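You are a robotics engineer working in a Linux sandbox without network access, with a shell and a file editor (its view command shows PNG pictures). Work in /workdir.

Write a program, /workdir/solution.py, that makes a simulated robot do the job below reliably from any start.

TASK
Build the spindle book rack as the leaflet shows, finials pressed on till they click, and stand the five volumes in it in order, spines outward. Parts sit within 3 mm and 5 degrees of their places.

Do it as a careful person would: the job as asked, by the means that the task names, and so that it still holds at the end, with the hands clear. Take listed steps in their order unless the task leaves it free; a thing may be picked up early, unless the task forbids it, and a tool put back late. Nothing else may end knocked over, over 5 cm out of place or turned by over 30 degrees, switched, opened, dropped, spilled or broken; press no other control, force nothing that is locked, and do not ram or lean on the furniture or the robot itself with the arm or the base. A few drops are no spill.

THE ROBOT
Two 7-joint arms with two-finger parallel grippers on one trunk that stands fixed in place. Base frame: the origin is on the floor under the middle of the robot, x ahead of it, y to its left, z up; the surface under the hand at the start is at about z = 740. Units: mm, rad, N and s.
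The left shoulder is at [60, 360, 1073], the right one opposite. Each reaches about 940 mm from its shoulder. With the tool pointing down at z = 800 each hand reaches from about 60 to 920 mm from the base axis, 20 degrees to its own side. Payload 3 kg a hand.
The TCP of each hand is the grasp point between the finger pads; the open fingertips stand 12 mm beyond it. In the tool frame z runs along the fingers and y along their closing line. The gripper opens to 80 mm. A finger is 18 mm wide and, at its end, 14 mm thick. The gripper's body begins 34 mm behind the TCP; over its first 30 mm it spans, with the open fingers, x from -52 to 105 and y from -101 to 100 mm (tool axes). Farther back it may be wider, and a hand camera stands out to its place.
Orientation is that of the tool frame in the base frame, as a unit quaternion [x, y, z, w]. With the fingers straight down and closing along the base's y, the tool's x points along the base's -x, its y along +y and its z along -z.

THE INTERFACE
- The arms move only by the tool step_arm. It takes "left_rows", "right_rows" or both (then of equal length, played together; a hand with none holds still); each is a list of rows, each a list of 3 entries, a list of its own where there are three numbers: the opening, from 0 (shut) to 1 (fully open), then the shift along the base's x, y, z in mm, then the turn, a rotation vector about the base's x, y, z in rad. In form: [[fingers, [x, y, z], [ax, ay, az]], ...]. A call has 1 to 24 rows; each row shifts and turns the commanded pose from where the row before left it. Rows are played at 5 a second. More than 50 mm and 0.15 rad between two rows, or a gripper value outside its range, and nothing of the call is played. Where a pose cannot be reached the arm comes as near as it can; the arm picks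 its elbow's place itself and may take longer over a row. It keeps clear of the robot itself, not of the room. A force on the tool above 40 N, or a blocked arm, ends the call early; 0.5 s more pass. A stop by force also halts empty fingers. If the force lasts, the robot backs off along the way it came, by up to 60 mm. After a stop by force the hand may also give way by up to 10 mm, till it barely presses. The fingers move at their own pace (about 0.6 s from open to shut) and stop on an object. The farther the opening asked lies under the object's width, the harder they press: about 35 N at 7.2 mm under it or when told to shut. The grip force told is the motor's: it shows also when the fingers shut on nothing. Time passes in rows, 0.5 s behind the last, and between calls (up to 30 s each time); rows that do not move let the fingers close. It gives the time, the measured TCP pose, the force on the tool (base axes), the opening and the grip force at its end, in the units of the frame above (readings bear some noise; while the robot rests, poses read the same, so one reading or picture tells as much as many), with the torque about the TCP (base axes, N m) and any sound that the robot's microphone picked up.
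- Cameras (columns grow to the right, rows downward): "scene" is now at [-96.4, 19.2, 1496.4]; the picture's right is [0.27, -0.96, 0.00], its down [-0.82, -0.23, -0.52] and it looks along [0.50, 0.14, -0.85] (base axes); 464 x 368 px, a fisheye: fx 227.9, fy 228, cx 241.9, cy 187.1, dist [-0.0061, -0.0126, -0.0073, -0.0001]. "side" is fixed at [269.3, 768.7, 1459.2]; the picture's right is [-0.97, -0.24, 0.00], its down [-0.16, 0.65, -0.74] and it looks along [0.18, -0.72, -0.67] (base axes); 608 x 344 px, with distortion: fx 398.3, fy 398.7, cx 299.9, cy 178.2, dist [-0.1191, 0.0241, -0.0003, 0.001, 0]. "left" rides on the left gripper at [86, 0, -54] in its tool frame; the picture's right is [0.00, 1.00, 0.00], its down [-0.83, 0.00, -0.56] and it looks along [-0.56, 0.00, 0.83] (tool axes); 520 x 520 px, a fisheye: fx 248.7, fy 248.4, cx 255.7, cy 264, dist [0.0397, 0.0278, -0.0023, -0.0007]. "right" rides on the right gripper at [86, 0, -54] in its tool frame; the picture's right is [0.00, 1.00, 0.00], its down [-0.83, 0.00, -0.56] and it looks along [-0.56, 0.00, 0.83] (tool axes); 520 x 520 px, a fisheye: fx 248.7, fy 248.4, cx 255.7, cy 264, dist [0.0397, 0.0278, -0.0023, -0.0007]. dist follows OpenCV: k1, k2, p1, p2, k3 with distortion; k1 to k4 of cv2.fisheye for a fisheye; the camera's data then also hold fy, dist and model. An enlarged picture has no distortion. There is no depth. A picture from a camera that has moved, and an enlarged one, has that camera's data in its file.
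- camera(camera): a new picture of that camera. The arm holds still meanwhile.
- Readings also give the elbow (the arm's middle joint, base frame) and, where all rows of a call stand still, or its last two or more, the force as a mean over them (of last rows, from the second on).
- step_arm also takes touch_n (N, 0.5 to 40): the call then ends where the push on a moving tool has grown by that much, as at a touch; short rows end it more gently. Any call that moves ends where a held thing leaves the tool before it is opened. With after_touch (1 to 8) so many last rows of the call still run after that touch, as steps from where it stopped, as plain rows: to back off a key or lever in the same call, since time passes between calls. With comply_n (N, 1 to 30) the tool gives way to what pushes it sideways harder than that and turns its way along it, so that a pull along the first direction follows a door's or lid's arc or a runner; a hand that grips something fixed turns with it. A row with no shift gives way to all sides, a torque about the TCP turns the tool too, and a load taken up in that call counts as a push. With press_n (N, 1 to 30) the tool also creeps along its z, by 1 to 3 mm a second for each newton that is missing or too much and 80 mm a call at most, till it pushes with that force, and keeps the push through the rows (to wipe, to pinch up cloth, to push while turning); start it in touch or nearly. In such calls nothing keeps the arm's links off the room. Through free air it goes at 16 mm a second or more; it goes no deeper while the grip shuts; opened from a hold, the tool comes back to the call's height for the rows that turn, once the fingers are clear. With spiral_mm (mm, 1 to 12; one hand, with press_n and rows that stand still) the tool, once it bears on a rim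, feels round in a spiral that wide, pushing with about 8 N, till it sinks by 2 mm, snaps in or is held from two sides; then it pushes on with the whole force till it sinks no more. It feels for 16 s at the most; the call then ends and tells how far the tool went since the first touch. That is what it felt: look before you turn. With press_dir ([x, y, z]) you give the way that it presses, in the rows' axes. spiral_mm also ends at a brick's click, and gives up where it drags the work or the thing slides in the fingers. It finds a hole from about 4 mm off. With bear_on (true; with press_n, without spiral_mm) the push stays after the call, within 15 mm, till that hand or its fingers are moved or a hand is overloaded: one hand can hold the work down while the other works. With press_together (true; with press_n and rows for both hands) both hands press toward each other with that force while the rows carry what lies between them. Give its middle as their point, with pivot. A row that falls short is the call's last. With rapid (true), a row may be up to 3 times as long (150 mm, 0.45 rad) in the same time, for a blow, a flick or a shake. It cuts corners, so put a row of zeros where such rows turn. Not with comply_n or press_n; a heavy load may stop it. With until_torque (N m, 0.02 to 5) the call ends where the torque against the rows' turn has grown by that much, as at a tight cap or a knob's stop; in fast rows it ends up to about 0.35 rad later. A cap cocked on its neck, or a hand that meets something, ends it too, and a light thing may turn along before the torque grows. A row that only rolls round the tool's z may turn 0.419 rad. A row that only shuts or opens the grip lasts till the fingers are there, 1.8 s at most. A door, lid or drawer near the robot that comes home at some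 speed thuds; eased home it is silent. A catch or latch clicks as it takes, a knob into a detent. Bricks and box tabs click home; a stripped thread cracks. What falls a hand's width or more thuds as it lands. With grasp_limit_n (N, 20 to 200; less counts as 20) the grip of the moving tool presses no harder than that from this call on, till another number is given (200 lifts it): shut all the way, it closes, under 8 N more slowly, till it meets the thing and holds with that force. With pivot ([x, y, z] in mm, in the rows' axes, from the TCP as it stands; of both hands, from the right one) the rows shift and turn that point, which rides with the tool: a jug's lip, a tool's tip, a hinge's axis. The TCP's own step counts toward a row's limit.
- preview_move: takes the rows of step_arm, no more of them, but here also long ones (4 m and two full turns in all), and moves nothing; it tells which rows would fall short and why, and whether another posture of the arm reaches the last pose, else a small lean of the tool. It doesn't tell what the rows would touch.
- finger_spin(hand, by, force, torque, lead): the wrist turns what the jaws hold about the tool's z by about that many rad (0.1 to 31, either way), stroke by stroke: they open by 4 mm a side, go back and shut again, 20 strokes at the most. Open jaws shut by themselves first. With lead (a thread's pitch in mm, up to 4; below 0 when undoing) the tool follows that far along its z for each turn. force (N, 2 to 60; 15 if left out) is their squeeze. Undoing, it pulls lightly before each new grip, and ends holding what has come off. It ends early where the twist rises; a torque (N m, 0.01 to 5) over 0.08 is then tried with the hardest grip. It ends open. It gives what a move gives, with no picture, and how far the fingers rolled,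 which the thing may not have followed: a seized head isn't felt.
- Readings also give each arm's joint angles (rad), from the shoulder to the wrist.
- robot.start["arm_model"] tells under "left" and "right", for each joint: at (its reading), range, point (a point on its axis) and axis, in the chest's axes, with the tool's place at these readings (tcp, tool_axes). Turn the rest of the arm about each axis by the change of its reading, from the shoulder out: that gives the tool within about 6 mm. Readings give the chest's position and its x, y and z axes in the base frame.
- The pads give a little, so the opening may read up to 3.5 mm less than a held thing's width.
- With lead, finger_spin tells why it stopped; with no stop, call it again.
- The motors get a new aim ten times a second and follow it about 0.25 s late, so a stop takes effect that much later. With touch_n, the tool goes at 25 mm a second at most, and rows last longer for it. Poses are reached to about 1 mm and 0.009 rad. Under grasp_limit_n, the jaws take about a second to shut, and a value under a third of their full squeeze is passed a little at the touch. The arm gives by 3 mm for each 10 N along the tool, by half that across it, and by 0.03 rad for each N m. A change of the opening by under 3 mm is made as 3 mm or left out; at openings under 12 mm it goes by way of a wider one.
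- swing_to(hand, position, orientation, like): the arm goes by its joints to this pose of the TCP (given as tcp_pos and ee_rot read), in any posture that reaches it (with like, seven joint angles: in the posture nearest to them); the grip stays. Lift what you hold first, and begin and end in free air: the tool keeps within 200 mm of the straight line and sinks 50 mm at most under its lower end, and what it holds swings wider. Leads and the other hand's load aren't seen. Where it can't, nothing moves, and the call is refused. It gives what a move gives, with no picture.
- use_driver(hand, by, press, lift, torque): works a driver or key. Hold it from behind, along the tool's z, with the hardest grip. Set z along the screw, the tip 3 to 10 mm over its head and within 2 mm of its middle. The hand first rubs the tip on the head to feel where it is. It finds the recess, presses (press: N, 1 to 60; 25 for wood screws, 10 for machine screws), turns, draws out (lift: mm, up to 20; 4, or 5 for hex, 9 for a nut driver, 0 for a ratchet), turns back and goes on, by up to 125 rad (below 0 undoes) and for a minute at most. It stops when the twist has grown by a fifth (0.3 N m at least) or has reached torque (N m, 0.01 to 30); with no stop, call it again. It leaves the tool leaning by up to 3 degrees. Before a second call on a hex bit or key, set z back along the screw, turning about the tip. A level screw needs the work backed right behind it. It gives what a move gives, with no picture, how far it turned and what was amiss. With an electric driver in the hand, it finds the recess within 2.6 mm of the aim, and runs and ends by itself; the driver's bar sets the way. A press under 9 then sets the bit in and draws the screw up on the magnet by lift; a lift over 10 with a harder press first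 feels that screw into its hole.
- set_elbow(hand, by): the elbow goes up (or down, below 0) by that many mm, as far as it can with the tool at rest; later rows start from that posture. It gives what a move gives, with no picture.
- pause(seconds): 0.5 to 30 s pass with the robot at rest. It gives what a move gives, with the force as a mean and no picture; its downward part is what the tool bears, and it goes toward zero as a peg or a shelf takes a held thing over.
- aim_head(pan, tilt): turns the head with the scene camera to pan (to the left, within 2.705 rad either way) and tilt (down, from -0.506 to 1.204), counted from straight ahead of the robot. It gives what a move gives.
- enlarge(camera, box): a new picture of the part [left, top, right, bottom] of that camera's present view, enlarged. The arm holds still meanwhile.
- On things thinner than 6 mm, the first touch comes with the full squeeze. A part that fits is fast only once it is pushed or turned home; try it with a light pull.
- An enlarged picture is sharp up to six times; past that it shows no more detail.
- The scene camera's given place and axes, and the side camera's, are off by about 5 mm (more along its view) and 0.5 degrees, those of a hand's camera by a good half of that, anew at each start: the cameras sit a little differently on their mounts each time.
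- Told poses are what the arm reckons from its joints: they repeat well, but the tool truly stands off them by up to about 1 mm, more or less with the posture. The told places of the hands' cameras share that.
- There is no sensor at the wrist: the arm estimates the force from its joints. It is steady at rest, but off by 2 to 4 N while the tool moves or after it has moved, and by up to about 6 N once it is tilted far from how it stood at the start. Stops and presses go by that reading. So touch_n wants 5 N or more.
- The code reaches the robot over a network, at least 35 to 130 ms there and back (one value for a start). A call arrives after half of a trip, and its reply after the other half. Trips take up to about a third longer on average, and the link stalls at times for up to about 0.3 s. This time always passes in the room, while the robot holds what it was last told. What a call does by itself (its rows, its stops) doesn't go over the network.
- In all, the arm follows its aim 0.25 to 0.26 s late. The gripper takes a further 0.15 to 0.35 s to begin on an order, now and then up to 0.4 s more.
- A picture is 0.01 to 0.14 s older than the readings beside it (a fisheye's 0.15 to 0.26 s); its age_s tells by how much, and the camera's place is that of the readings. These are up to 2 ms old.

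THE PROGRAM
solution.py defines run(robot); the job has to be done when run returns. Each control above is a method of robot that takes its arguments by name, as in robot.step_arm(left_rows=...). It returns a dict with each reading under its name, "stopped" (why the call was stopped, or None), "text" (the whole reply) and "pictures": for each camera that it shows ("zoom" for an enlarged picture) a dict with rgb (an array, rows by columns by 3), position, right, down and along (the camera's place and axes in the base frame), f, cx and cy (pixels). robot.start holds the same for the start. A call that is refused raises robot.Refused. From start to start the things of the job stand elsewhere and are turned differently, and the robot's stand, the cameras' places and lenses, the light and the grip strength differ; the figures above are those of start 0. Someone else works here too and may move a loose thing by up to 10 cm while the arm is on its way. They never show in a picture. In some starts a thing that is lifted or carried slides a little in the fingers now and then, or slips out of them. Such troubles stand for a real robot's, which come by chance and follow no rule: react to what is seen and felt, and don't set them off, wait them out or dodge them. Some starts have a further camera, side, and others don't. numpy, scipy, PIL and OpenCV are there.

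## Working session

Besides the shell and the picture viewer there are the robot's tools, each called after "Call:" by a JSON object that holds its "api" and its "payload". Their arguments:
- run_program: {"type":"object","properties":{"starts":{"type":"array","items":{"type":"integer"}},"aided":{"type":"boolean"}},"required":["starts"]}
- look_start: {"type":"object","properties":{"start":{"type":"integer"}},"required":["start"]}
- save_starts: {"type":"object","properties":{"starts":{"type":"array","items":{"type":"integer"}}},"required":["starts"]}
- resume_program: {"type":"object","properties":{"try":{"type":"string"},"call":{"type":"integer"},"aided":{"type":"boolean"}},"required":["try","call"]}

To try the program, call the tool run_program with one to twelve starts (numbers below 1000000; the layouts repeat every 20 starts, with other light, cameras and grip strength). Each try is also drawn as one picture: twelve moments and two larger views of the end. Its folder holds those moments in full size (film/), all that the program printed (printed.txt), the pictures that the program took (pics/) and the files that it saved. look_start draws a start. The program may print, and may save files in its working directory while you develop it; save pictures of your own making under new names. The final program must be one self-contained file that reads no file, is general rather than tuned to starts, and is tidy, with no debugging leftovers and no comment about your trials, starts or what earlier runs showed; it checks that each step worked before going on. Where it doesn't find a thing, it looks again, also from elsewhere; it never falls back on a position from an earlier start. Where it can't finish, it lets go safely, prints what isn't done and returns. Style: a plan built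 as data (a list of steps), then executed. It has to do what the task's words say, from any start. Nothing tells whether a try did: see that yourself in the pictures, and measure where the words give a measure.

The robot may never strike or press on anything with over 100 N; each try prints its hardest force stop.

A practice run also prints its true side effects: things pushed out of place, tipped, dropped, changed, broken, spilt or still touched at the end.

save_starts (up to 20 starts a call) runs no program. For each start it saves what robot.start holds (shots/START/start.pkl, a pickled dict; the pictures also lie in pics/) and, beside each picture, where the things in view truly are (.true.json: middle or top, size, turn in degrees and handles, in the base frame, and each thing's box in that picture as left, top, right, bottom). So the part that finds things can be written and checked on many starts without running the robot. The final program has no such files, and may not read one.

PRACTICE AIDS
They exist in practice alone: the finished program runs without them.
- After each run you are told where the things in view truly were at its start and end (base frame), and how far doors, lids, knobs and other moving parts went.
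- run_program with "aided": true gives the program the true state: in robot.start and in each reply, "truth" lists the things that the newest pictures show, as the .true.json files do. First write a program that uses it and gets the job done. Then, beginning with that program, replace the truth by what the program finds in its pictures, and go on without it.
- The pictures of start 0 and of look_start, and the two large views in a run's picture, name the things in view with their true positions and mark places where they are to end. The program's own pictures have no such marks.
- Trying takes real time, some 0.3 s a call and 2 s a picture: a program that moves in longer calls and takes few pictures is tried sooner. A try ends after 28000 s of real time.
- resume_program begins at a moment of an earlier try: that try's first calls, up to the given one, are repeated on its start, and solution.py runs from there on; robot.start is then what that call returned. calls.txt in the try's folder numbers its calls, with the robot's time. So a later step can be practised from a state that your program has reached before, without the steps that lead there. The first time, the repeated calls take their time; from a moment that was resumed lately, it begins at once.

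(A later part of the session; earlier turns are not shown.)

```bash
cd /workdir && cat dev/src/30_view.py dev/src/32_fit.py dev/src/34_scan.py dev/src/40_arm.py dev/src/45_hand.py
```

```text
# ---------------------------------------------------------------- pictures

def camera_pose(picture):
    axes = np.array([picture["right"], picture["down"], picture["along"]]).T
    return frame(picture["position"], Rotation.from_matrix(axes).as_matrix())


def pixels(lens, local):
    """Where points, given in the camera's own frame, show in a picture with this lens."""
    x, y, z = np.moveaxis(local, -1, 0)
    if lens.get("model") == "fisheye":
        radius = np.maximum(np.hypot(x, y), 1e-9)
        theta = np.arctan2(radius, z)
        scale = theta * np.polyval([*lens["dist"][::-1], 1], theta ** 2) / radius
    else:
        scale = 1 / np.maximum(z, 1e-3)
    return np.stack([lens["cx"] + lens["f"] * x * scale, lens["cy"] + lens.get("fy", lens["f"]) * y * scale], -1)


class View:
    """A picture as brightness, redness and yellowness (all logarithmic), with its camera."""

    def __init__(self, picture, correction=np.eye(4), blinds=Boxes()):
        self.lens = picture
        self.blinds = blinds
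        self.correct(correction)
        r, g, b = np.moveaxis(np.log(cv2.GaussianBlur(picture["rgb"].astype(np.float32), (0, 0), 0.7) + 6), -1, 0)
        self.colours = np.dstack([(r + g + b) / 3, r - g, g - b])

    def correct(self, correction):
        self.pose = camera_pose(self.lens) @ correction
        self.eye = where(self.pose)

    def project(self, points):
        return pixels(self.lens, apply(inverse(self.pose), points))

    def covers(self, points, border=3):
        local = apply(inverse(self.pose), points)
        height, width = self.colours.shape[:2]
        u, v = np.moveaxis(pixels(self.lens, local), -1, 0)
        inside = (u > border) & (u < width - 1 - border) & (v > border) & (v < height - 1 - border)
        return inside & (local[..., 2] > 0.45 * length(local))

    def shows(self, points, screens=Boxes()):
        return self.covers(points) & ~(self.blinds + screens).hide(points, self.eye)

    def colour(self, points):
        """The colours at a list or a grid of points."""
        return self.sample(self.project(points))

    def sample(self, spots):
        grid = spots.reshape(len(spots), -1, 2).astype(np.float32)
        found = cv2.remap(self.colours, grid, None, cv2.INTER_LINEAR, borderMode=cv2.BORDER_REPLICATE)
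        return found.reshape(*spots.shape[:-1], 3)


def edge_steps(view, spots, normals, contrasts, reach, keep=6):
    """The strongest steps in colour across each edge: how far out they lie (pixels) and their weights."""
    half = int(np.clip(reach.max(), 6, 70))
    offsets = np.arange(-half - 2, half + 3)
    line = spots[:, None] + offsets[:, None] * normals[:, None]
    along = normals[:, None, ::-1] * (1, -1)
    colours = np.mean([view.sample(line + aside * along) for aside in (-2, 0, 2)], 0)
    steps = colours[:, :-2] - colours[:, 2:]
    size = length(steps * (1, 2, 2))
    known = contrasts.any(1)[:, None]
    score = np.where(known, np.maximum(np.einsum("nki,ni->nk", steps, contrasts), 0) + 0.25 * size, 0.6 * size)
    before, peak, after = score[:, :-2], score[:, 1:-1], score[:, 2:]
    places = offsets[2:-2] + np.clip(0.5 * (before - after) / np.minimum(before - 2 * peak + after, -1e-6), -0.5, 0.5)
    weights = peak ** 2 / (peak ** 2 + 0.09 ** 2) * (0.6 + 0.4 * np.minimum(peak / 0.4, 1))
    weights *= (peak >= before) & (peak > after) & (np.abs(places) < reach[:, None])
    order = np.argsort(-weights, 1)[:, :keep]
    return np.take_along_axis(places, order, 1), np.take_along_axis(weights, order, 1)


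def gather(staging, guess, spread):
    """For every edge that shows: how the unknowns move it, the steps found near it, and how big a mm is there."""
    sightings = staging(guess * spread)
    nudged = [staging((guess + 0.01 * e) * spread) for e in np.eye(len(spread))]
    found = []
    for k, (view, shape, pose, screens) in enumerate(sightings):
        edges = shape.outline(where(inverse(pose)))
        local = moved(edges, pose)
        points = apply(view.pose, local[:, 0])
        shown = view.covers(points) & ~screens.hide(points, view.eye)
        shown &= length(np.cross(local[:, 1], unit(local[:, 0]))) > 0.25
        if shown.sum() >= 4:
            edges, local = edges[shown], local[shown]
            spots = pixels(view.lens, local[:, 0])
            normals = unit(pixels(view.lens, local[:, 0] + 0.1 * local[:, 1]) - spots)[:, ::-1] * (1, -1)
            outward = pixels(view.lens, local[:, 0] + 0.1 * local[:, 2]) - spots
            normals *= np.where((normals * outward).sum(1) < 0, -1, 1)[:, None]
            slopes = np.stack([((pixels(view.lens, apply(other[k][2], edges[:, 0])) - spots) * normals).sum(1) * 100
                               for other in nudged], 1)
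            found.append((view, spots, normals, edges[:, 5], slopes, view.lens["f"] / length(local[:, 0])))
    return found


def adjust(staging, spread):
    """The unknowns that best lay the staged shapes' edges on the pictures, and the share of the edges that are then
    met. staging(unknowns) lists (view, shape, its pose in the camera's frame, what may hide it);
    spread tells how far each unknown is likely to lie from 0."""
    guess, support = np.zeros(len(spread)), 0.0
    for width, tries in ((1.0, 700), (0.25, 60)):
        found = gather(staging, guess, spread)
        if not found:
            break
        steps = [edge_steps(view, spots, normals, contrasts, 2.6 * width * length(slopes) + 4)
                 for view, spots, normals, contrasts, slopes, _ in found]
        places, weights = (np.concatenate(part).astype(np.float32) for part in zip(*steps))
        contrasts, slopes, scales = (np.concatenate([f[k] for f in found]) for k in (3, 4, 5))
        fine = np.maximum(0.7, 0.3 * scales)
        trust = min(0.5, 40 * len(found) / len(places))

        def meet(changes, blur):
            misses = places - (changes @ slopes.T).astype(np.float32)[..., None]
            return misses, weights * np.exp(-0.5 * (misses / blur[:, None].astype(np.float32)) ** 2)

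        def merit(changes, blur):
            met = meet(changes, blur)[1].max(-1)
            return trust * np.log(met + 0.15).sum(1) - 0.5 * ((guess + changes) ** 2).sum(1)

        changes = np.random.default_rng(0).normal(0, width, (tries, len(spread))) * (np.arange(tries) > 0)[:, None]
        rough = np.hypot(fine, 0.2 * width * length(slopes))
        changes = changes[np.argsort(-merit(changes, rough))[:8]]
        for share in (1, 1, 0.7, 0.7, 0.45, 0.45, 0.25, 0.25, 0.1, 0.1, 0, 0, 0):
            blur = fine + share * (rough - fine)
            misses, met = meet(changes, blur)
            met = trust * met / (met.sum(-1, keepdims=True) + 0.15) / blur[:, None] ** 2
            system = np.einsum("sn,ni,nj->sij", met.sum(-1), slopes, slopes, optimize=True) + np.eye(len(spread))
            changes += np.linalg.solve(system, ((met * misses).sum(-1) @ slopes - guess - changes)[..., None])[..., 0]
        change = changes[np.argmax(merit(changes, fine))]
        guess = guess + change
        known = contrasts.any(1)
        support = float(meet(change[None], 2 * fine)[1].max(-1)[0, known].sum() / max(known.sum(), 12))
    return guess * spread, support


@dataclass
class Match:
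    """A pose for a shape, and the share of its edges that the pictures bear out."""
    pose: np.ndarray
    support: float


def best(matches):
    return max(matches, key=lambda match: match.support, default=Match(np.eye(4), 0.0))


def fit(shape, pose, views, spread, screens=Boxes()):
    """Moves a shape onto what the views show. spread holds its doubt: mm along, and degrees about, its own axes."""
    spread = np.r_[spread[:3], np.radians(spread[3:])]
    free = np.eye(6)[spread > 0]
    cameras = [(view, inverse(view.pose) @ pose, view.blinds + screens) for view in views]

    def staging(unknowns):
        change = nudge(unknowns @ free)
        return [(view, shape, seen @ change, hiding) for view, seen, hiding in cameras]

    unknowns, support = adjust(staging, spread[spread > 0])
    return Match(pose @ nudge(unknowns @ free), support)


def layers(shape):
    """A shape's outline as it shows from above, sorted into level layers of one contrast each."""
    edges = [e for e in shape.outline(np.array([1.0, 1.0, 1e4])) if e[5].any() and abs(e[1, 2]) < 0.8]
    for axis, profile, contrast in shape.turned:
        if axis[2, 2] > 0.9 and profile[-1][0] - profile[0][0] > 20:
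            heights, radii = np.transpose(profile)
            for z in np.arange(heights[0] + 4, heights[-1], 12):
                edges += list(moved(patch(circle(np.interp(z, heights, radii), sides=8), z, contrast, 99), axis))
    groups = {}
    for e in edges:
        groups.setdefault((round(e[0, 2] / 6), *e[5]), []).append(e)
    return [np.array(group) for group in groups.values() if len(group) >= 0.04 * len(edges)]


def slope_field(views, points, contrast):
    """How a colour rises over a level grid of points, as complex numbers up to size 1, averaged over the views."""
    total, weights = 0, 0.1
    for view in views:
        level = (view.colour(points) @ contrast).astype(np.float32)
        slope = (cv2.Sobel(level, cv2.CV_32F, 0, 1) + 1j * cv2.Sobel(level, cv2.CV_32F, 1, 0)) / 4
        some = points[::3, ::3]
        weight = view.shows(some) * (350 / length(some - view.eye)) ** 2
        weight = cv2.resize(weight, level.shape[::-1])
        total, weights = total + weight * slope / np.hypot(np.abs(slope), 0.2), weights + weight
    return total / weights


def scan(shape, views, low, high, period=360.0, count=6, foot=TABLE, cell=3.0):
    """The likeliest upright poses of a shape between the corners low and high, best first."""
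    groups = layers(shape)
    radius = max(length(group[:, 0, :2]).max() for group in groups)
    origin = np.subtract(low[:2], radius)
    size = [cv2.getOptimalDFTSize(int((high[k] - low[k] + 2 * radius) / cell) + 1) for k in (0, 1)]
    grid = origin + cell * np.moveaxis(np.indices(size), 0, -1)
    spectra = [fft.fft2(slope_field(views, np.dstack([grid, np.full(size, foot + group[:, 0, 2].mean())]),
                                    group[0, 5]).astype(np.complex64)) for group in groups]
    yaws = np.arange(0, period, min(20, np.degrees(1.8 * cell / radius)))
    top, top_yaw = np.full(size, -1.0), np.zeros(size)
    for yaw in yaws:
        product = 0
        for group, spectrum in zip(groups, spectra):
            edges = moved(group, turn(Z, yaw))
            template = np.zeros(size, np.complex64)
            np.add.at(template, tuple(np.round(edges[:, 0, :2] / cell).astype(int).T), -unit(edges[:, 2, :2]) @ (1, 1j))
            product = product + spectrum * fft.fft2(template).conj()
        score = fft.ifft2(product).real / sum(map(len, groups))
        top_yaw[score > top] = yaw
        top = np.maximum(top, score)
    top[((grid < low[:2]) | (grid > high[:2])).any(-1)] = -1
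    found = []
    for _ in range(count):
        peak = np.unravel_index(np.argmax(top), size)
        found.append(Match(flat(*grid[peak], foot, top_yaw[peak]), float(top[peak])))
        top[length(grid - grid[peak]) < 15] = -1
    return found


# ---------------------------------------------------------------- the arms

PALM = Boxes.spanning(
    (-20, 20, -101, 101, -112, -34),
    (-52, 32, -18, 18, -100, -46),
    (30, 84, -6, 6, -102, -68),
    (-45, 45, -97, 97, -160, -112),
) + Boxes([shift(92, 0, -68) @ turn(Y, -34)], [(12.5, 17, 12.5)])


FINGER = (Boxes.spanning((-9, 9, 0, 14.5, -7, 12), (-10.5, 10.5, 12, 27.5, -34, -23))
          + Boxes([shift(0, 16.4, -18.4) @ turn(X, 38)], [(10, 5.5, 10.2)]))


def fingers(gap):
    return FINGER.at(shift(y=gap / 2)) + FINGER.at(turn(Z, 180) @ shift(y=gap / 2))


class Kinematics:
    """The joints of one arm, for finding out beforehand which poses it can take."""

    def __init__(self, model, chest):
        self.zero = np.array(model["at"])
        self.low, self.high = np.array(model["range"]).T
        self.points = np.array(model["point"]) + chest
        self.axes = unit(np.array(model["axis"]))
        self.twists = np.zeros((7, 4, 4))
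        self.twists[:, :3, :3] = np.cross(np.eye(3), self.axes[:, None])
        self.twists[:, :3, 3] = np.cross(self.points, self.axes)
        self.tool = frame(np.array(model["tcp"]) + chest,
                          Rotation.from_matrix(np.array(model["tool_axes"]).T).as_matrix())
        self.shoulder = self.points[0]
        self.rest = np.array([0.0, 0.3, 0.0, 1.9, 0.0, 0.94, 0.0])
        self.side = float(np.sign(self.shoulder[1]))

    def forward(self, angles):
        """Tool poses, and a point on and the direction of each joint's axis."""
        turns = (angles - self.zero).T[..., None, None]
        twists = self.twists[:, None]
        joints = np.eye(4) + np.sin(turns) * twists + (1 - np.cos(turns)) * (twists @ twists)
        links = np.stack(list(itertools.accumulate(joints, np.matmul)), 1)
        points = (links[..., :3, :3] @ self.points[..., None])[..., 0] + links[..., :3, 3]
        return links[:, -1] @ self.tool, points, (links[..., :3, :3] @ self.axes[..., None])[..., 0]

    def split(self, poses):
        """Each pose's bearing from the shoulder, its yaw within the wrist's range, and its lean."""
        offset = poses[..., :3, 3] - self.shoulder
        bearing = np.degrees(np.arctan2(offset[..., 1], offset[..., 0]))
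        upright = poses[..., :3, :3] @ DOWN[:3, :3].T
        yaw = np.degrees(np.arctan2(upright[..., 1, 0] - upright[..., 0, 1], upright[..., 0, 0] + upright[..., 1, 1]))
        middle = bearing + self.side * np.degrees(self.low[6] + self.high[6]) / 2
        yaw = middle + wrap(yaw - middle)
        return bearing, yaw, rotvec(spin(np.multiply.outer(-np.radians(yaw), Z)) @ upright)

    def solve(self, poses):
        """Joint angles with the elbow up, and how far they stay from their limits (under 0: out of reach)."""
        poses = np.reshape(poses, (-1, 4, 4))
        bearing, yaw, _ = self.split(poses)
        angles = np.tile(self.rest, (len(poses), 1))
        angles[:, 0] = -self.side * np.radians(bearing)
        angles[:, 6] = self.side * np.radians(yaw - bearing)
        weights = np.array([1, 1, 0.35, 1, 1, 1, 1])
        for step in range(30):
            tool, points, axes = self.forward(angles)
            error = np.concatenate([(poses[:, :3, 3] - tool[:, :3, 3]) / 300,
                                    np.cross(tool[:, :3, :3], poses[:, :3, :3], axis=1).sum(2) / 2], 1)
            jacobian = np.concatenate([np.cross(axes, tool[:, None, :3, 3] - points) / 300, axes], 2).swapaxes(1, 2)
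            pull = np.zeros_like(angles)
            if step < 20:
                pull[:, 2], pull[:, 4] = -0.4 * angles[:, 2], -0.08 * angles[:, 4]
            weighted = jacobian * weights
            system = weighted @ jacobian.swapaxes(1, 2) + 0.002 * np.eye(6)
            wanted = np.linalg.solve(system, error[..., None] - jacobian @ pull[..., None])
            change = pull + (weighted.swapaxes(1, 2) @ wanted)[..., 0]
            change *= np.minimum(1, 0.4 / np.maximum(np.abs(change).max(1, keepdims=True), 1e-9))
            angles = np.clip(angles + change, self.low, self.high)
            angles[:, 3] = np.maximum(angles[:, 3], 0.62)
        spare = np.minimum(angles - self.low, self.high - angles)
        spare[:, 3] = np.minimum(spare[:, 3], angles[:, 3] - 0.62)
        return angles, np.where(length(error) < 0.005, spare.min(1), -1.0)

    def link_gaps(self, angles, obstacles):
        """The least gap between the arm's links, taken as balls, and the obstacles."""
        tool, points, axes = self.forward(angles)
        elbow, wrist, back = points[:, 3], points[:, 5], -tool[:, :3, 2]
        balls = [(tool[:, :3, 3] + 185 * back, 52), (tool[:, :3, 3] + 225 * back, 52), (wrist, 62),
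                 (wrist + 60 * axes[:, 5], 55), (wrist - 60 * axes[:, 5], 55)]
        balls += [(wrist + share * (elbow - wrist), 85) for share in (0.25, 0.5, 0.75, 1.0)]
        return np.min([obstacles.distances(centre).min(1, initial=999) - radius for centre, radius in balls], 0)

    def between(self, start, goal, step=25.0):
        """Poses along the straight way from start (left out) to goal, turning as the wrist allows."""
        _, (yaw0, yaw1), (lean0, lean1) = self.split(np.array([start, goal]))
        turning = np.hypot(np.radians(yaw1 - yaw0), length(lean1 - lean0))
        count = max(1, int(np.ceil(max(distance(start, goal), 280 * turning) / step)))
        poses = [flat(*(where(start) + share * (where(goal) - where(start))), yaw0 + share * (yaw1 - yaw0))
                 @ frame(rotation=spin(lean0 + share * (lean1 - lean0))) @ DOWN
                 for share in np.arange(1, count + 1) / count]
        return poses


class Trouble(Exception):
    """A step did not go as planned."""


class Hand:
    """One arm with its gripper and camera."""

    def __init__(self, robot, name):
        self.robot, self.name = robot, name
        self.kinematics = Kinematics(robot.start["arm_model"][name], np.array(robot.start["chest position"]))
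        self.side = self.kinematics.side
        self.home = pointing((310, 480 * self.side, 1080))
        self.read(robot.start)
        self.opening = min(self.gap, 80.0)
        self.lens = robot.start["pictures"][name]
        self.told_mount = inverse(self.pose) @ camera_pose(self.lens)
        self.correction = np.eye(4)  # from the camera's told place to its true one
        self.load = None  # the thing in the jaws
        self.held = None  # its pose in the tool's frame

    def read(self, reply):
        self.reply = reply
        self.pose = frame(reply[self.name + "_tcp_pos"], Rotation.from_quat(reply[self.name + "_ee_rot"]).as_matrix())
        self.gap = reply[self.name + "_finger_gap"]
        self.force = np.array(reply[self.name + "_contact_force"])
        self.angles = np.array(reply[self.name + "_joint angles"])

    def play(self, poses, **options):
        """Goes through the poses, one a row, counted from where the tool truly is. Gives the reason for a stop."""
        rows = [[self.opening / 80, (where(b) - where(a)).tolist(), rotvec(b[:3, :3] @ a[:3, :3].T).tolist()]
                for a, b in zip([self.pose, *poses], poses)]
        for first in range(0, len(rows), 24):
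            self.read(self.robot.step_arm(**{self.name + "_rows": rows[first:first + 24]}, **options))
            if self.reply["stopped"]:
                return self.reply["stopped"]
        return None

    def line(self, goal, step=25.0, **options):
        return self.play(self.kinematics.between(self.pose, goal, step) + [goal], **options)

    def rise(self, by, step=15.0):
        return self.line(shift(z=by) @ self.pose, step)

    def set_fingers(self, opening, **options):
        self.opening = float(np.clip(opening, 0, 80))
        self.play([self.pose], **options)

    def body(self):
        """The room that the hand takes, with its load, in the tool's frame."""
        body = PALM + fingers(max(self.gap, self.opening))
        return body + self.load.kind.shape.boxes.at(self.held) if self.load else body

    def upright_at(self, position):
        """A pose at or near this position that points down as steeply as the arm's reach allows."""
        poses = np.array([pointing(position + ahead * X, 0, tilt)
                          for ahead in (0, 40, -40, 80, -80, 160, -160) for tilt in (0, -10, -20, -30)])
        return poses[np.argmax(self.kinematics.solve(poses)[1] > 0.15)]

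    def look(self, points=None):
        """A new picture, enlarged to these points if there are any."""
        if points is None:
            picture = self.robot.camera(camera=self.name)["pictures"][self.name]
        else:
            spots = pixels(self.lens, apply(inverse(self.pose @ self.told_mount @ self.correction), points))
            size = self.lens["rgb"].shape[1::-1]
            middle, half = (spots.max(0) + spots.min(0)) / 2, np.maximum(np.ptp(spots, axis=0) / 2, 40)
            low = np.clip(middle - half, 0, np.subtract(size, 80))
            box = [*low, *np.clip(middle + half, low + 80, size)]
            picture = self.robot.enlarge(camera=self.name, box=[float(v) for v in box])["pictures"]["zoom"]
        return View(picture, self.correction, (PALM[:1].grown(-1) + fingers(self.gap).grown(0.5)).at(self.pose))

    def load_pose(self):
        return self.pose @ self.held

    def grips(self, width):
        return -3.5 < self.gap - width < 2

    def measure_load(self, view):
        """Finds how the load sits in the jaws: it may have slid along them and turned about their closing line."""
        shape = self.load.kind.shape
        skew = 2.5 if shape is FINIAL else 0.3
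        down = -self.pose[2, :3] * (1, 0, 1)
        matches = [fit(shape.at(self.held), self.pose @ shift(*slide * down), [view], (1.5, 0.3, 2.5, skew, 2, skew))
                   for slide in (0, 6, 12, 18)]
        found = max(matches, key=lambda match: match.support - distance(match.pose, self.pose) / 200)
        if found.support > 0.4:
            self.held = inverse(self.pose) @ found.pose @ self.held
        self.load.pose = self.load_pose()
```

```bash
cd /workdir && cat dev/src/50_world.py dev/src/52_survey.py dev/src/55_plan.py
```

```text
# ---------------------------------------------------------------- what is known of the table

@dataclass(eq=False)
class Thing:
    """A part, where it was last seen, and its seat once it is in the rack."""
    part: str
    pose: np.ndarray
    seat: Seat = None

    @property
    def kind(self):
        return KINDS[self.part]


class World:
    def __init__(self):
        self.rack = None
        self.leaflet = None
        self.things = []
        self.holders = Shape(Boxes())
        self.places = {}  # where parts stand in each holder
        self.backdrop = Boxes()
        self.spots = np.zeros((0, 2))

    def seated(self, seat):
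        return next((thing for thing in self.things if thing.seat is seat), None)

    def loose(self, part=None):
        return [thing for thing in self.things if not thing.seat and part in (None, thing.part)]

    def missing(self, part):
        return sum(seat.part == part for seat in SEATS) - sum(thing.part == part for thing in self.things)

    def move_rack(self, pose):
        self.rack = pose
        for thing in self.things:
            if thing.seat:
                thing.pose = pose @ thing.seat.pose

    def rack_shape(self):
        return Shape.joined([BASE] + [thing.kind.shape.at(thing.seat.pose) for thing in self.things if thing.seat])

    def solids(self, which, but, rack):
        """The boxes or the cores of all that stands on the table, but for one thing or the base."""
        solids = [getattr(thing.kind.shape, which).at(thing.pose) for thing in self.things
                  if thing is not but and (rack or not thing.seat)]
        if rack and self.rack is not None and but is not BASE:
            solids.append(getattr(BASE, which).at(self.rack))
        return sum(solids, getattr(self.holders, which))

    def obstacles(self, but=None, rack=True):
        return self.solids("boxes", but, rack) + self.backdrop

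    def screens(self, but=None, rack=True):
        return self.solids("cores", but, rack)

    def before(self, seat, rack=None, spare=None):
        """The world as it will be when this seat's turn comes, with the rack at that pose and one thing spared."""
        world = copy.copy(self)
        world.things = [thing if thing is spare else copy.copy(thing) for thing in self.things]
        for earlier in SEATS[:SEATS.index(seat)]:
            free = [thing for thing in world.loose(earlier.part) if thing is not spare]
            if free and not world.seated(earlier):
                free[0].seat = earlier
        world.move_rack(self.rack if rack is None else rack)
        return world


# ---------------------------------------------------------------- finding things

SEEN = 0.55  # the support from which on a shape counts as found
WHOLE_TABLE = np.array([(200, -700), (950, 620)])


def around(pose, reach):
    return where(pose)[:2] + np.array([[-reach], [reach]])


def find_rack(world, views, region, doubt=1.0):
    """The rack, as far as it is built, in that region; doubt is how far the cameras' places may be off."""
    shape = world.rack_shape()
    spread = (3 * doubt, 3 * doubt, doubt, 0, 0, 1.5)
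    found = best(fit(shape, match.pose @ turned, views, spread, world.screens(rack=False))
                 for match in scan(BASE, views, *region, count=3)
                 for turned in (np.eye(4), shift(0, -16) @ turn(Z, 180), turn(Z, 180)))
    return Match(flat(*where(found.pose)[:2], TABLE, heading(found.pose)), found.support)


def calibrate_camera(hand, rack, base_views, finger_views):
    """Finds where the hand's camera truly sits, from how it shows the finger pads and the level base."""
    mount = hand.told_mount

    def pads(error):
        return [(view, PADS[side], inverse(error @ mount) @ shift(y=side * gap / 2), Boxes())
                for view, gap in finger_views for side in (-1, 1)]

    offset = shift(*adjust(lambda unknowns: pads(shift(*unknowns)), np.full(3, 3.5))[0])
    poses = []
    for view in base_views:
        view.correct(inverse(mount) @ offset @ mount)
        found = best(fit(BASE, rack @ turned, [view], (5, 5, 1.5, 0, 0, 1.5))
                     for turned in (np.eye(4), shift(0, -16) @ turn(Z, 180), turn(Z, 180)))
        poses.append(flat(*where(found.pose)[:2], TABLE, heading(found.pose)))

    def staging(unknowns):
        error = nudge(unknowns[:6]) @ offset
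        return pads(error) + [(view, BASE, inverse(camera_pose(view.lens) @ inverse(mount) @ error @ mount)
                               @ pose @ flat(*own), view.blinds)
                              for view, pose, own in zip(base_views, poses, unknowns[6:].reshape(-1, 4))]

    unknowns, support = adjust(staging, np.r_[[0.7] * 3, [0.006] * 3, [1.5, 1.5, 0.5, 0.4] * len(base_views)])
    hand.correction = inverse(mount) @ nudge(unknowns[:6]) @ offset @ mount
    return Match(poses[-1] @ flat(*unknowns[-4:] * (1, 1, 0, 1)), support)


def find_backdrop(world, views):
    """The leaflet behind the rack and the wall behind the leaflet."""
    x, y, _ = where(world.rack)
    leaflet = best(fit(LEAFLET, shift(x + dx, y + dy, TABLE), views[:2], (12, 12, 0, 0, 0, 1), world.screens())
                   for dx in range(70, 260, 30) for dy in range(-120, 121, 30))
    leaflet = fit(LEAFLET, leaflet.pose, views, (3, 3, 1, 0, 0, 1), world.screens())
    if leaflet.support < SEEN:
        raise Trouble("the leaflet is not to be seen")
    wall = fit(WALL, leaflet.pose @ shift(100), views, (6, 0, 0, 0, 0, 0), world.screens())
    world.leaflet = leaflet.pose
    world.backdrop = (LEAFLET.boxes.at(leaflet.pose)
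                      + WALL.boxes.at(wall.pose if wall.support > SEEN else leaflet.pose @ shift(85)))


def find_holder(world, views, name):
    """Adds a holder to the world, and gives the poses of the parts in it."""
    holder, part, places = HOLDERS[name]
    shape = sum((part.at(place) for place in places), holder)
    found = best(fit(shape, match.pose, views, (3, 3, 0, 0, 0, 2), world.screens())
                 for match in scan(shape, views, *WHOLE_TABLE, 360 if name == "volume" else 180, 3))
    if found.support < 0.4:
        raise Trouble(f"the {name}s are not to be seen")
    world.holders += holder.at(found.pose)
    world.places[name] = [found.pose @ place for place in places]
    return world.places[name]


def tint(views, points, screens):
    """The redness and yellowness at each of the points, by the views that show it; not a number if none does."""
    shown = np.array([view.shows(points, screens) for view in views])[..., None]
    total = (shown * [view.colour(points)[:, 1:] for view in views]).sum(0)
    return total / np.where(shown.any(0), shown.sum(0), np.nan)


def name_volumes(world, views, poses, table):
    """Tells the volumes at these poses apart by the colours of their covers."""
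    screens = sum((BOOK.cores.at(pose) for pose in poses), world.screens())
    cover = np.array([(x, y, z) for x in (-12, 12) for y in range(-40, 41, 20) for z in range(90, 136, 15)]
                     + [(x, -50, z) for x in (-8, 8) for z in range(90, 136, 15)])
    hues = unit(np.array([np.nanmedian(tint(views, apply(pose, cover), screens), 0) for pose in poses]) - table + (0.07, 0.15))
    likeness = hues @ np.array(list(COVERS.values()))[:, 1:].T
    order = max(itertools.permutations(COVERS), key=lambda order: sum(
        likeness[k, list(COVERS).index(colour)] for k, colour in enumerate(order)))
    return [Thing(colour + " volume", pose) for colour, pose in zip(order, poses)]


def match_resting(shape, pose, views, screens):
    """The best fit of a shape that rests about there; a lying finial may point any way."""
    middle = shift(*shape.boxes.at(pose).corners().mean(0))
    rest = inverse(middle) @ pose
    yaws, doubt = (range(0, 360, 30), 10) if shape is FINIAL else ((0,), 2)
    found = best(fit(shape.at(rest), middle @ turn(Z, yaw), views, (3, 3, 0.5, 0, 0, doubt), screens) for yaw in yaws)
    return Match(found.pose @ rest, found.support)


def find_loose(world, views, part, region, count):
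    """Adds up to count more parts of this kind, lying free in the region, to the world."""
    kind = KINDS[part]
    found = []
    for match in scan(kind.shape.at(kind.rest), views, *region, 180 if kind.period == 180 else 360, count + 5):
        if match.support > 0.25 and kind.shape.boxes.gaps(match.pose @ kind.rest, world.obstacles())[0] > -6:
            close = match_resting(kind.shape, match.pose @ kind.rest, views, world.screens())
            found.append(Match(close.pose, (2 * close.support + match.support) / 3))
    added = []
    for match in sorted(found, key=lambda match: -match.support):
        if match.support > SEEN and len(added) < count and kind.shape.boxes.gaps(match.pose, world.obstacles())[0] > -4:
            added.append(Thing(part, match.pose))
            world.things.append(added[-1])
    return added


def find_missing(world, views):
    for part, kind in KINDS.items():
        for place in world.places.get(part.split()[-1], ()):
            if world.missing(part) and all(distance(thing.pose, place) > 10 for thing in world.things):
                found = match_resting(kind.shape, place, views, world.screens())
                if found.support > SEEN:
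                    world.things.append(Thing(part, found.pose))
        if world.missing(part) and kind.rest is not None:
            find_loose(world, views, part, WHOLE_TABLE, world.missing(part))


def table_tint(world, views):
    """The table's own redness and yellowness, as it shows before the rack."""
    points = where(world.rack) + [(x, y, 0) for x in range(-220, -90, 12) for y in range(-300, 100, 12)]
    return np.nanmedian(tint(views, points, world.screens()), 0)


def find_spots(world, views, table):
    """A grid of places where the table top goes on for a good way all round."""
    grid = np.moveaxis(np.mgrid[200:950:15, -700:400:15], 0, -1).astype(float)
    points = np.c_[grid.reshape(-1, 2), np.full(grid[..., 0].size, TABLE)]
    wooden = tint(views, points, world.screens())[:, 1] > table[1] - 0.07
    top = (wooden | (world.obstacles().distances(points).min(1) < 20)).reshape(grid.shape[:2]).astype(np.uint8)
    top = cv2.erode(cv2.morphologyEx(top, cv2.MORPH_CLOSE, np.ones((3, 3))), np.ones((7, 7)), borderValue=0)
    world.spots = grid[::2, ::2][top[::2, ::2] > 0]


# ---------------------------------------------------------------- planning

TAKE_PLAY, LEAVE_PLAY = 9.0, 6.0  # how much wider than the part the jaws stand to take it and to leave it
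LOOK_RISE = 40.0
HOOK_PLAY = 3.0
CLEAR_HEIGHTS = (TABLE + 155, TABLE + 200)  # over the rack, and over the books in it


@dataclass
class Way:
    """One way to take a part or to leave it, with the tool's pose for that."""
    cost: float
    hand: Hand = None
    grip: Grip = None
    tool: np.ndarray = None
    target: np.ndarray = None
    release: float = 0.0


NO_WAY = Way(np.inf)


def cheapest(ways):
    return min(ways, key=lambda way: way.cost, default=NO_WAY)


def rate(hand, tools, opening, obstacles):
    """How awkward each of these tool poses is when it is reached from straight above; infinite if it cannot be."""
    shape, tools = tools.shape[:-2], tools.reshape(-1, 4, 4)
    body = PALM + fingers(opening)
    costs = np.where(body.lowest(tools) > TABLE - 1, 0.0, np.inf)
    for lift in (0, 20, 50, 90):
        open_ = np.isfinite(costs)
        gaps = body.gaps(shift(z=lift) @ tools[open_], obstacles, 12.0)
        costs[open_] = np.maximum(costs[open_], np.where(gaps > 2, (12 - gaps) ** 2 / 20, np.inf))
    for lift in (0, 140):
        open_ = np.isfinite(costs)
        if open_.any():
            angles, spare = hand.kinematics.solve(shift(z=lift) @ tools[open_])
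            strain = 20 * np.maximum(0.55 - spare, 0) ** 2 + 0.1 * (angles[:, 4] ** 2 + angles[:, 6] ** 2)
            costs[open_] += np.where((spare > 0.1) & (hand.kinematics.link_gaps(angles, obstacles) > 8), strain, np.inf)
    return (costs + length(tools[:, :2, 3] - hand.kinematics.shoulder[:2]) / 400).reshape(shape)


def ways_to_take(world, hand, thing, poses=None, grips=None):
    """For each grip, the best way to take the thing where it is; or, for each of other poses, those ways."""
    kind, grips = thing.kind, grips or thing.kind.grips
    places = np.array([thing.pose] if poses is None else poses)
    turns = kind.turns() if places[0, 2, 2] > 0.7 else np.eye(4)[None]
    tools = places[:, None, None] @ turns @ np.array([grip.pose for grip in grips])[:, None]
    costs = rate(hand, tools, kind.width + TAKE_PLAY, world.obstacles(thing))
    ways = [[Way(cost.min() + grip.cost, hand, grip, tool[cost.argmin()], place)
             for grip, cost, tool in zip(grips, some_costs, some_tools)]
            for place, some_costs, some_tools in zip(places, costs, tools)]
    return ways[0] if poses is None else ways


def ways_to_seat(world, hand, seat, thing=None, grips=None):
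    """For each grip, the best way to let a part down into its seat."""
    kind, grips = KINDS[seat.part], grips or KINDS[seat.part].grips
    targets = world.rack @ seat.pose @ kind.turns()
    lifts = np.array([shift(z=release) for release in kind.releases])
    tools = lifts[:, None] @ targets @ np.array([grip.pose for grip in grips])[:, None, None]
    costs = rate(hand, tools, kind.width + LEAVE_PLAY, world.obstacles(thing))
    costs += 0.15 * np.array(kind.releases)[:, None]
    best = [np.unravel_index(cost.argmin(), cost.shape) for cost in costs]
    return [Way(cost[i, j], hand, grip, tool[i, j], targets[j], kind.releases[i])
            for grip, cost, tool, (i, j) in zip(grips, costs, tools, best)]


def fingertips(tilt):
    """The tool's pose with the lowest edge of its fingertips level with the origin."""
    return pointing((0, 0, 9 * abs(np.sin(np.radians(tilt)))), 0, tilt) @ shift(z=-12)


def way_to_touch(hands, tools, opening, obstacles, motion=np.eye(4)):
    """The best of these tool poses, for a hand that is then to follow the motion."""
    tools = np.array(tools)
    leans = np.degrees(np.arccos(np.clip(-tools[:, 2, 2], -1, 1)))
    ways = []
    for hand in hands:
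        costs = rate(hand, np.array([tools, motion @ tools]), opening, obstacles).max(0) + leans / 5
        ways.append(Way(costs.min(), hand, tool=tools[costs.argmin()]))
    return cheapest(ways)


def way_to_press(world, hands, thing):
    """The best way to set the shut fingers on the top of a thing."""
    top = [*where(thing.pose)[:2], thing.kind.shape.boxes.at(thing.pose).corners()[:, 2].max()]
    tools = [flat(*top, yaw) @ fingertips(tilt) for yaw in range(0, 360, 15) for tilt in (0, -10, -20)]
    return way_to_touch(hands, tools, 0, world.obstacles(thing))


def far_side(rack):
    """The rack's frame, turned such that its y points away from the robot."""
    return rack if rack[0, 1] > 0 else rack @ turn(Z, 180)


def way_to_hook(world, hands, goal):
    """The best way to set the open fingers behind the base, to draw it to goal."""
    tools = [far_side(world.rack) @ flat(0, 72.6 + 9 + HOOK_PLAY - tilt / 5, 21, 90) @ fingertips(tilt)
             for tilt in range(0, -31, -5)]
    return way_to_touch(hands, tools, 80, world.obstacles(BASE), goal @ inverse(world.rack))


def direct_way(world, hands, thing, seat):
    """The best way to take the thing such that the same grip also seats it."""
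    ways = []
    for hand in hands:
        takes = [way for way in ways_to_take(world, hand, thing) if way.cost < np.inf]
        if takes:
            for take, leave in zip(takes, ways_to_seat(world, hand, seat, thing, [way.grip for way in takes])):
                take.cost += leave.cost
                ways.append(take)
    return cheapest(ways)


def detour(world, later, hands, thing, seat):
    """How to take the thing now and where to leave it, so that in the later world it can be taken and seated."""
    kind = thing.kind
    takes, seatings = [], []
    for hand in hands:
        takes += sorted(ways_to_take(world, hand, thing), key=lambda way: way.cost)[:2]
        seatings += sorted(ways_to_seat(later, hand, seat, thing), key=lambda way: way.cost)[:2]
    takes, seatings = ([way for way in ways if way.cost < np.inf] for ways in (takes, seatings))
    if not (takes and seatings) or kind.rest is None:
        return NO_WAY, NO_WAY
    yaws = np.arange(0, max(kind.period, 180) if kind.rest[2, 2] > 0.7 else 360, 30)
    spots = world.spots[np.argsort(length(world.spots - where(later.rack)[:2] + (220, 0)))]
    poses = np.array([flat(*spot, TABLE, yaw) @ kind.rest for spot in spots for yaw in yaws])
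    poses = poses[kind.shape.boxes.gaps(poses, world.obstacles(thing) + later.obstacles(thing)) > 38]
    ends = (poses[:, None] @ np.array([shift(x) for x in kind.shape.boxes.corners()[[-8, -1], 0]]))[..., :2, 3]
    poses = poses[length(ends[:, :, None] - world.spots).min(-1).max(-1) < 30]
    for first in range(0, len(poses), 120):
        some = poses[first:first + 120]
        onward = np.min([[ways[0].cost + way.cost for ways in ways_to_take(later, way.hand, thing, some, [way.grip])]
                         for way in seatings], 0)
        pairs = [(take.cost + leave.cost + cost, take, leave) for take in takes
                 for (leave,), cost in zip(ways_to_take(world, take.hand, thing, some, [take.grip]), onward)]
        cost, take, leave = min(pairs, key=lambda pair: pair[0])
        if cost < np.inf:
            return take, leave
    return NO_WAY, NO_WAY


def rack_path(start, goal):
    """Poses of the rack as it slides from start to goal."""
    count = int(distance(start, goal) / 5 + angle(start, goal)) + 1
    return np.array([flat(*(where(start) + share * (where(goal) - where(start))),
                          heading(start) + share * wrap(heading(goal) - heading(start)))
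                     for share in np.arange(1, count + 1) / count])


def roomy_pose(world, hands):
    """A pose of the rack, near the present one, at which the hands have room at every empty seat."""
    fixed = world.holders.boxes + world.backdrop
    tight = min(5.0, BASE.boxes.gaps(world.rack, fixed)[0] - 1)
    empty = sorted((seat for seat in SEATS if not world.seated(seat)), key=lambda seat: seat.part != "long rail")
    far = far_side(world.rack)
    moves = {(ahead * drift, -ahead, 0, np.clip(-wrap(heading(far), 90), -1, 1) * ahead * twist)
             for ahead in range(0, 170, 10) for drift in (0, -0.2, 0.2) for twist in (0, 0.1)}
    for limit in (6.0, np.inf):
        for move in sorted(moves, key=lambda move: np.abs(move) @ (4, 1, 0, 4)):
            pose = far @ flat(*move) @ inverse(far) @ world.rack
            if BASE.boxes.gaps(rack_path(world.rack, pose), fixed).min() >= tight and all(
                    any(cheapest(ways_to_seat(world.before(seat, pose), hand, seat)).cost < limit + 4 * (seat.part != "long rail")
                        for hand in hands) for seat in empty):
                return pose
    raise Trouble("there is no room for the hands at the rack")


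def route(hand, goal, obstacles, body, front):
    """Legs of poses from where the hand is to goal: up, across and down; the hand turns well short of x = front."""
    between = hand.kinematics.between

    def raised(pose, height):
        return shift(z=max(0.0, height - body.lowest(pose))) @ pose

    def drawn_back(pose, back):
        return shift(min(0.0, front - back - pose[0, 3])) @ pose

    def free(legs, margins):
        poses = np.array([pose for leg in legs for pose in leg])
        if any((body.gaps(np.array(leg), obstacles) < margin).any() for leg, margin in zip(legs, margins)):
            return False
        angles, spare = hand.kinematics.solve(poses)
        return spare.min() > 0.02 and hand.kinematics.link_gaps(angles, obstacles).min() > 0

    start = hand.pose
    tight = min(10.0, body.gaps(np.array([start, goal]), obstacles).min() - 1)
    legs = [between(start, goal, 15)]
    if distance(start, goal) < 70 and angle(start, goal) < 25 and free(legs, [tight]):
        return legs
    for margin, back, height in itertools.product((20, 6), (-1000, 130, 200, 270), CLEAR_HEIGHTS):
        over = [raised(start, height), raised(goal, height)]
        stops = [over[0], drawn_back(over[0], back), drawn_back(over[1], back), over[1]]
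        across = [raised(pose, height) for a, b in zip(stops, stops[1:]) for pose in between(a, b, 35)]
        legs = [between(start, over[0], 25), across, between(over[1], goal, 20)]
        if free(legs, [min(tight, 0), min(margin, body.gaps(np.array(over), obstacles).min() - 1), min(tight, 0)]):
            return legs
    return None
```

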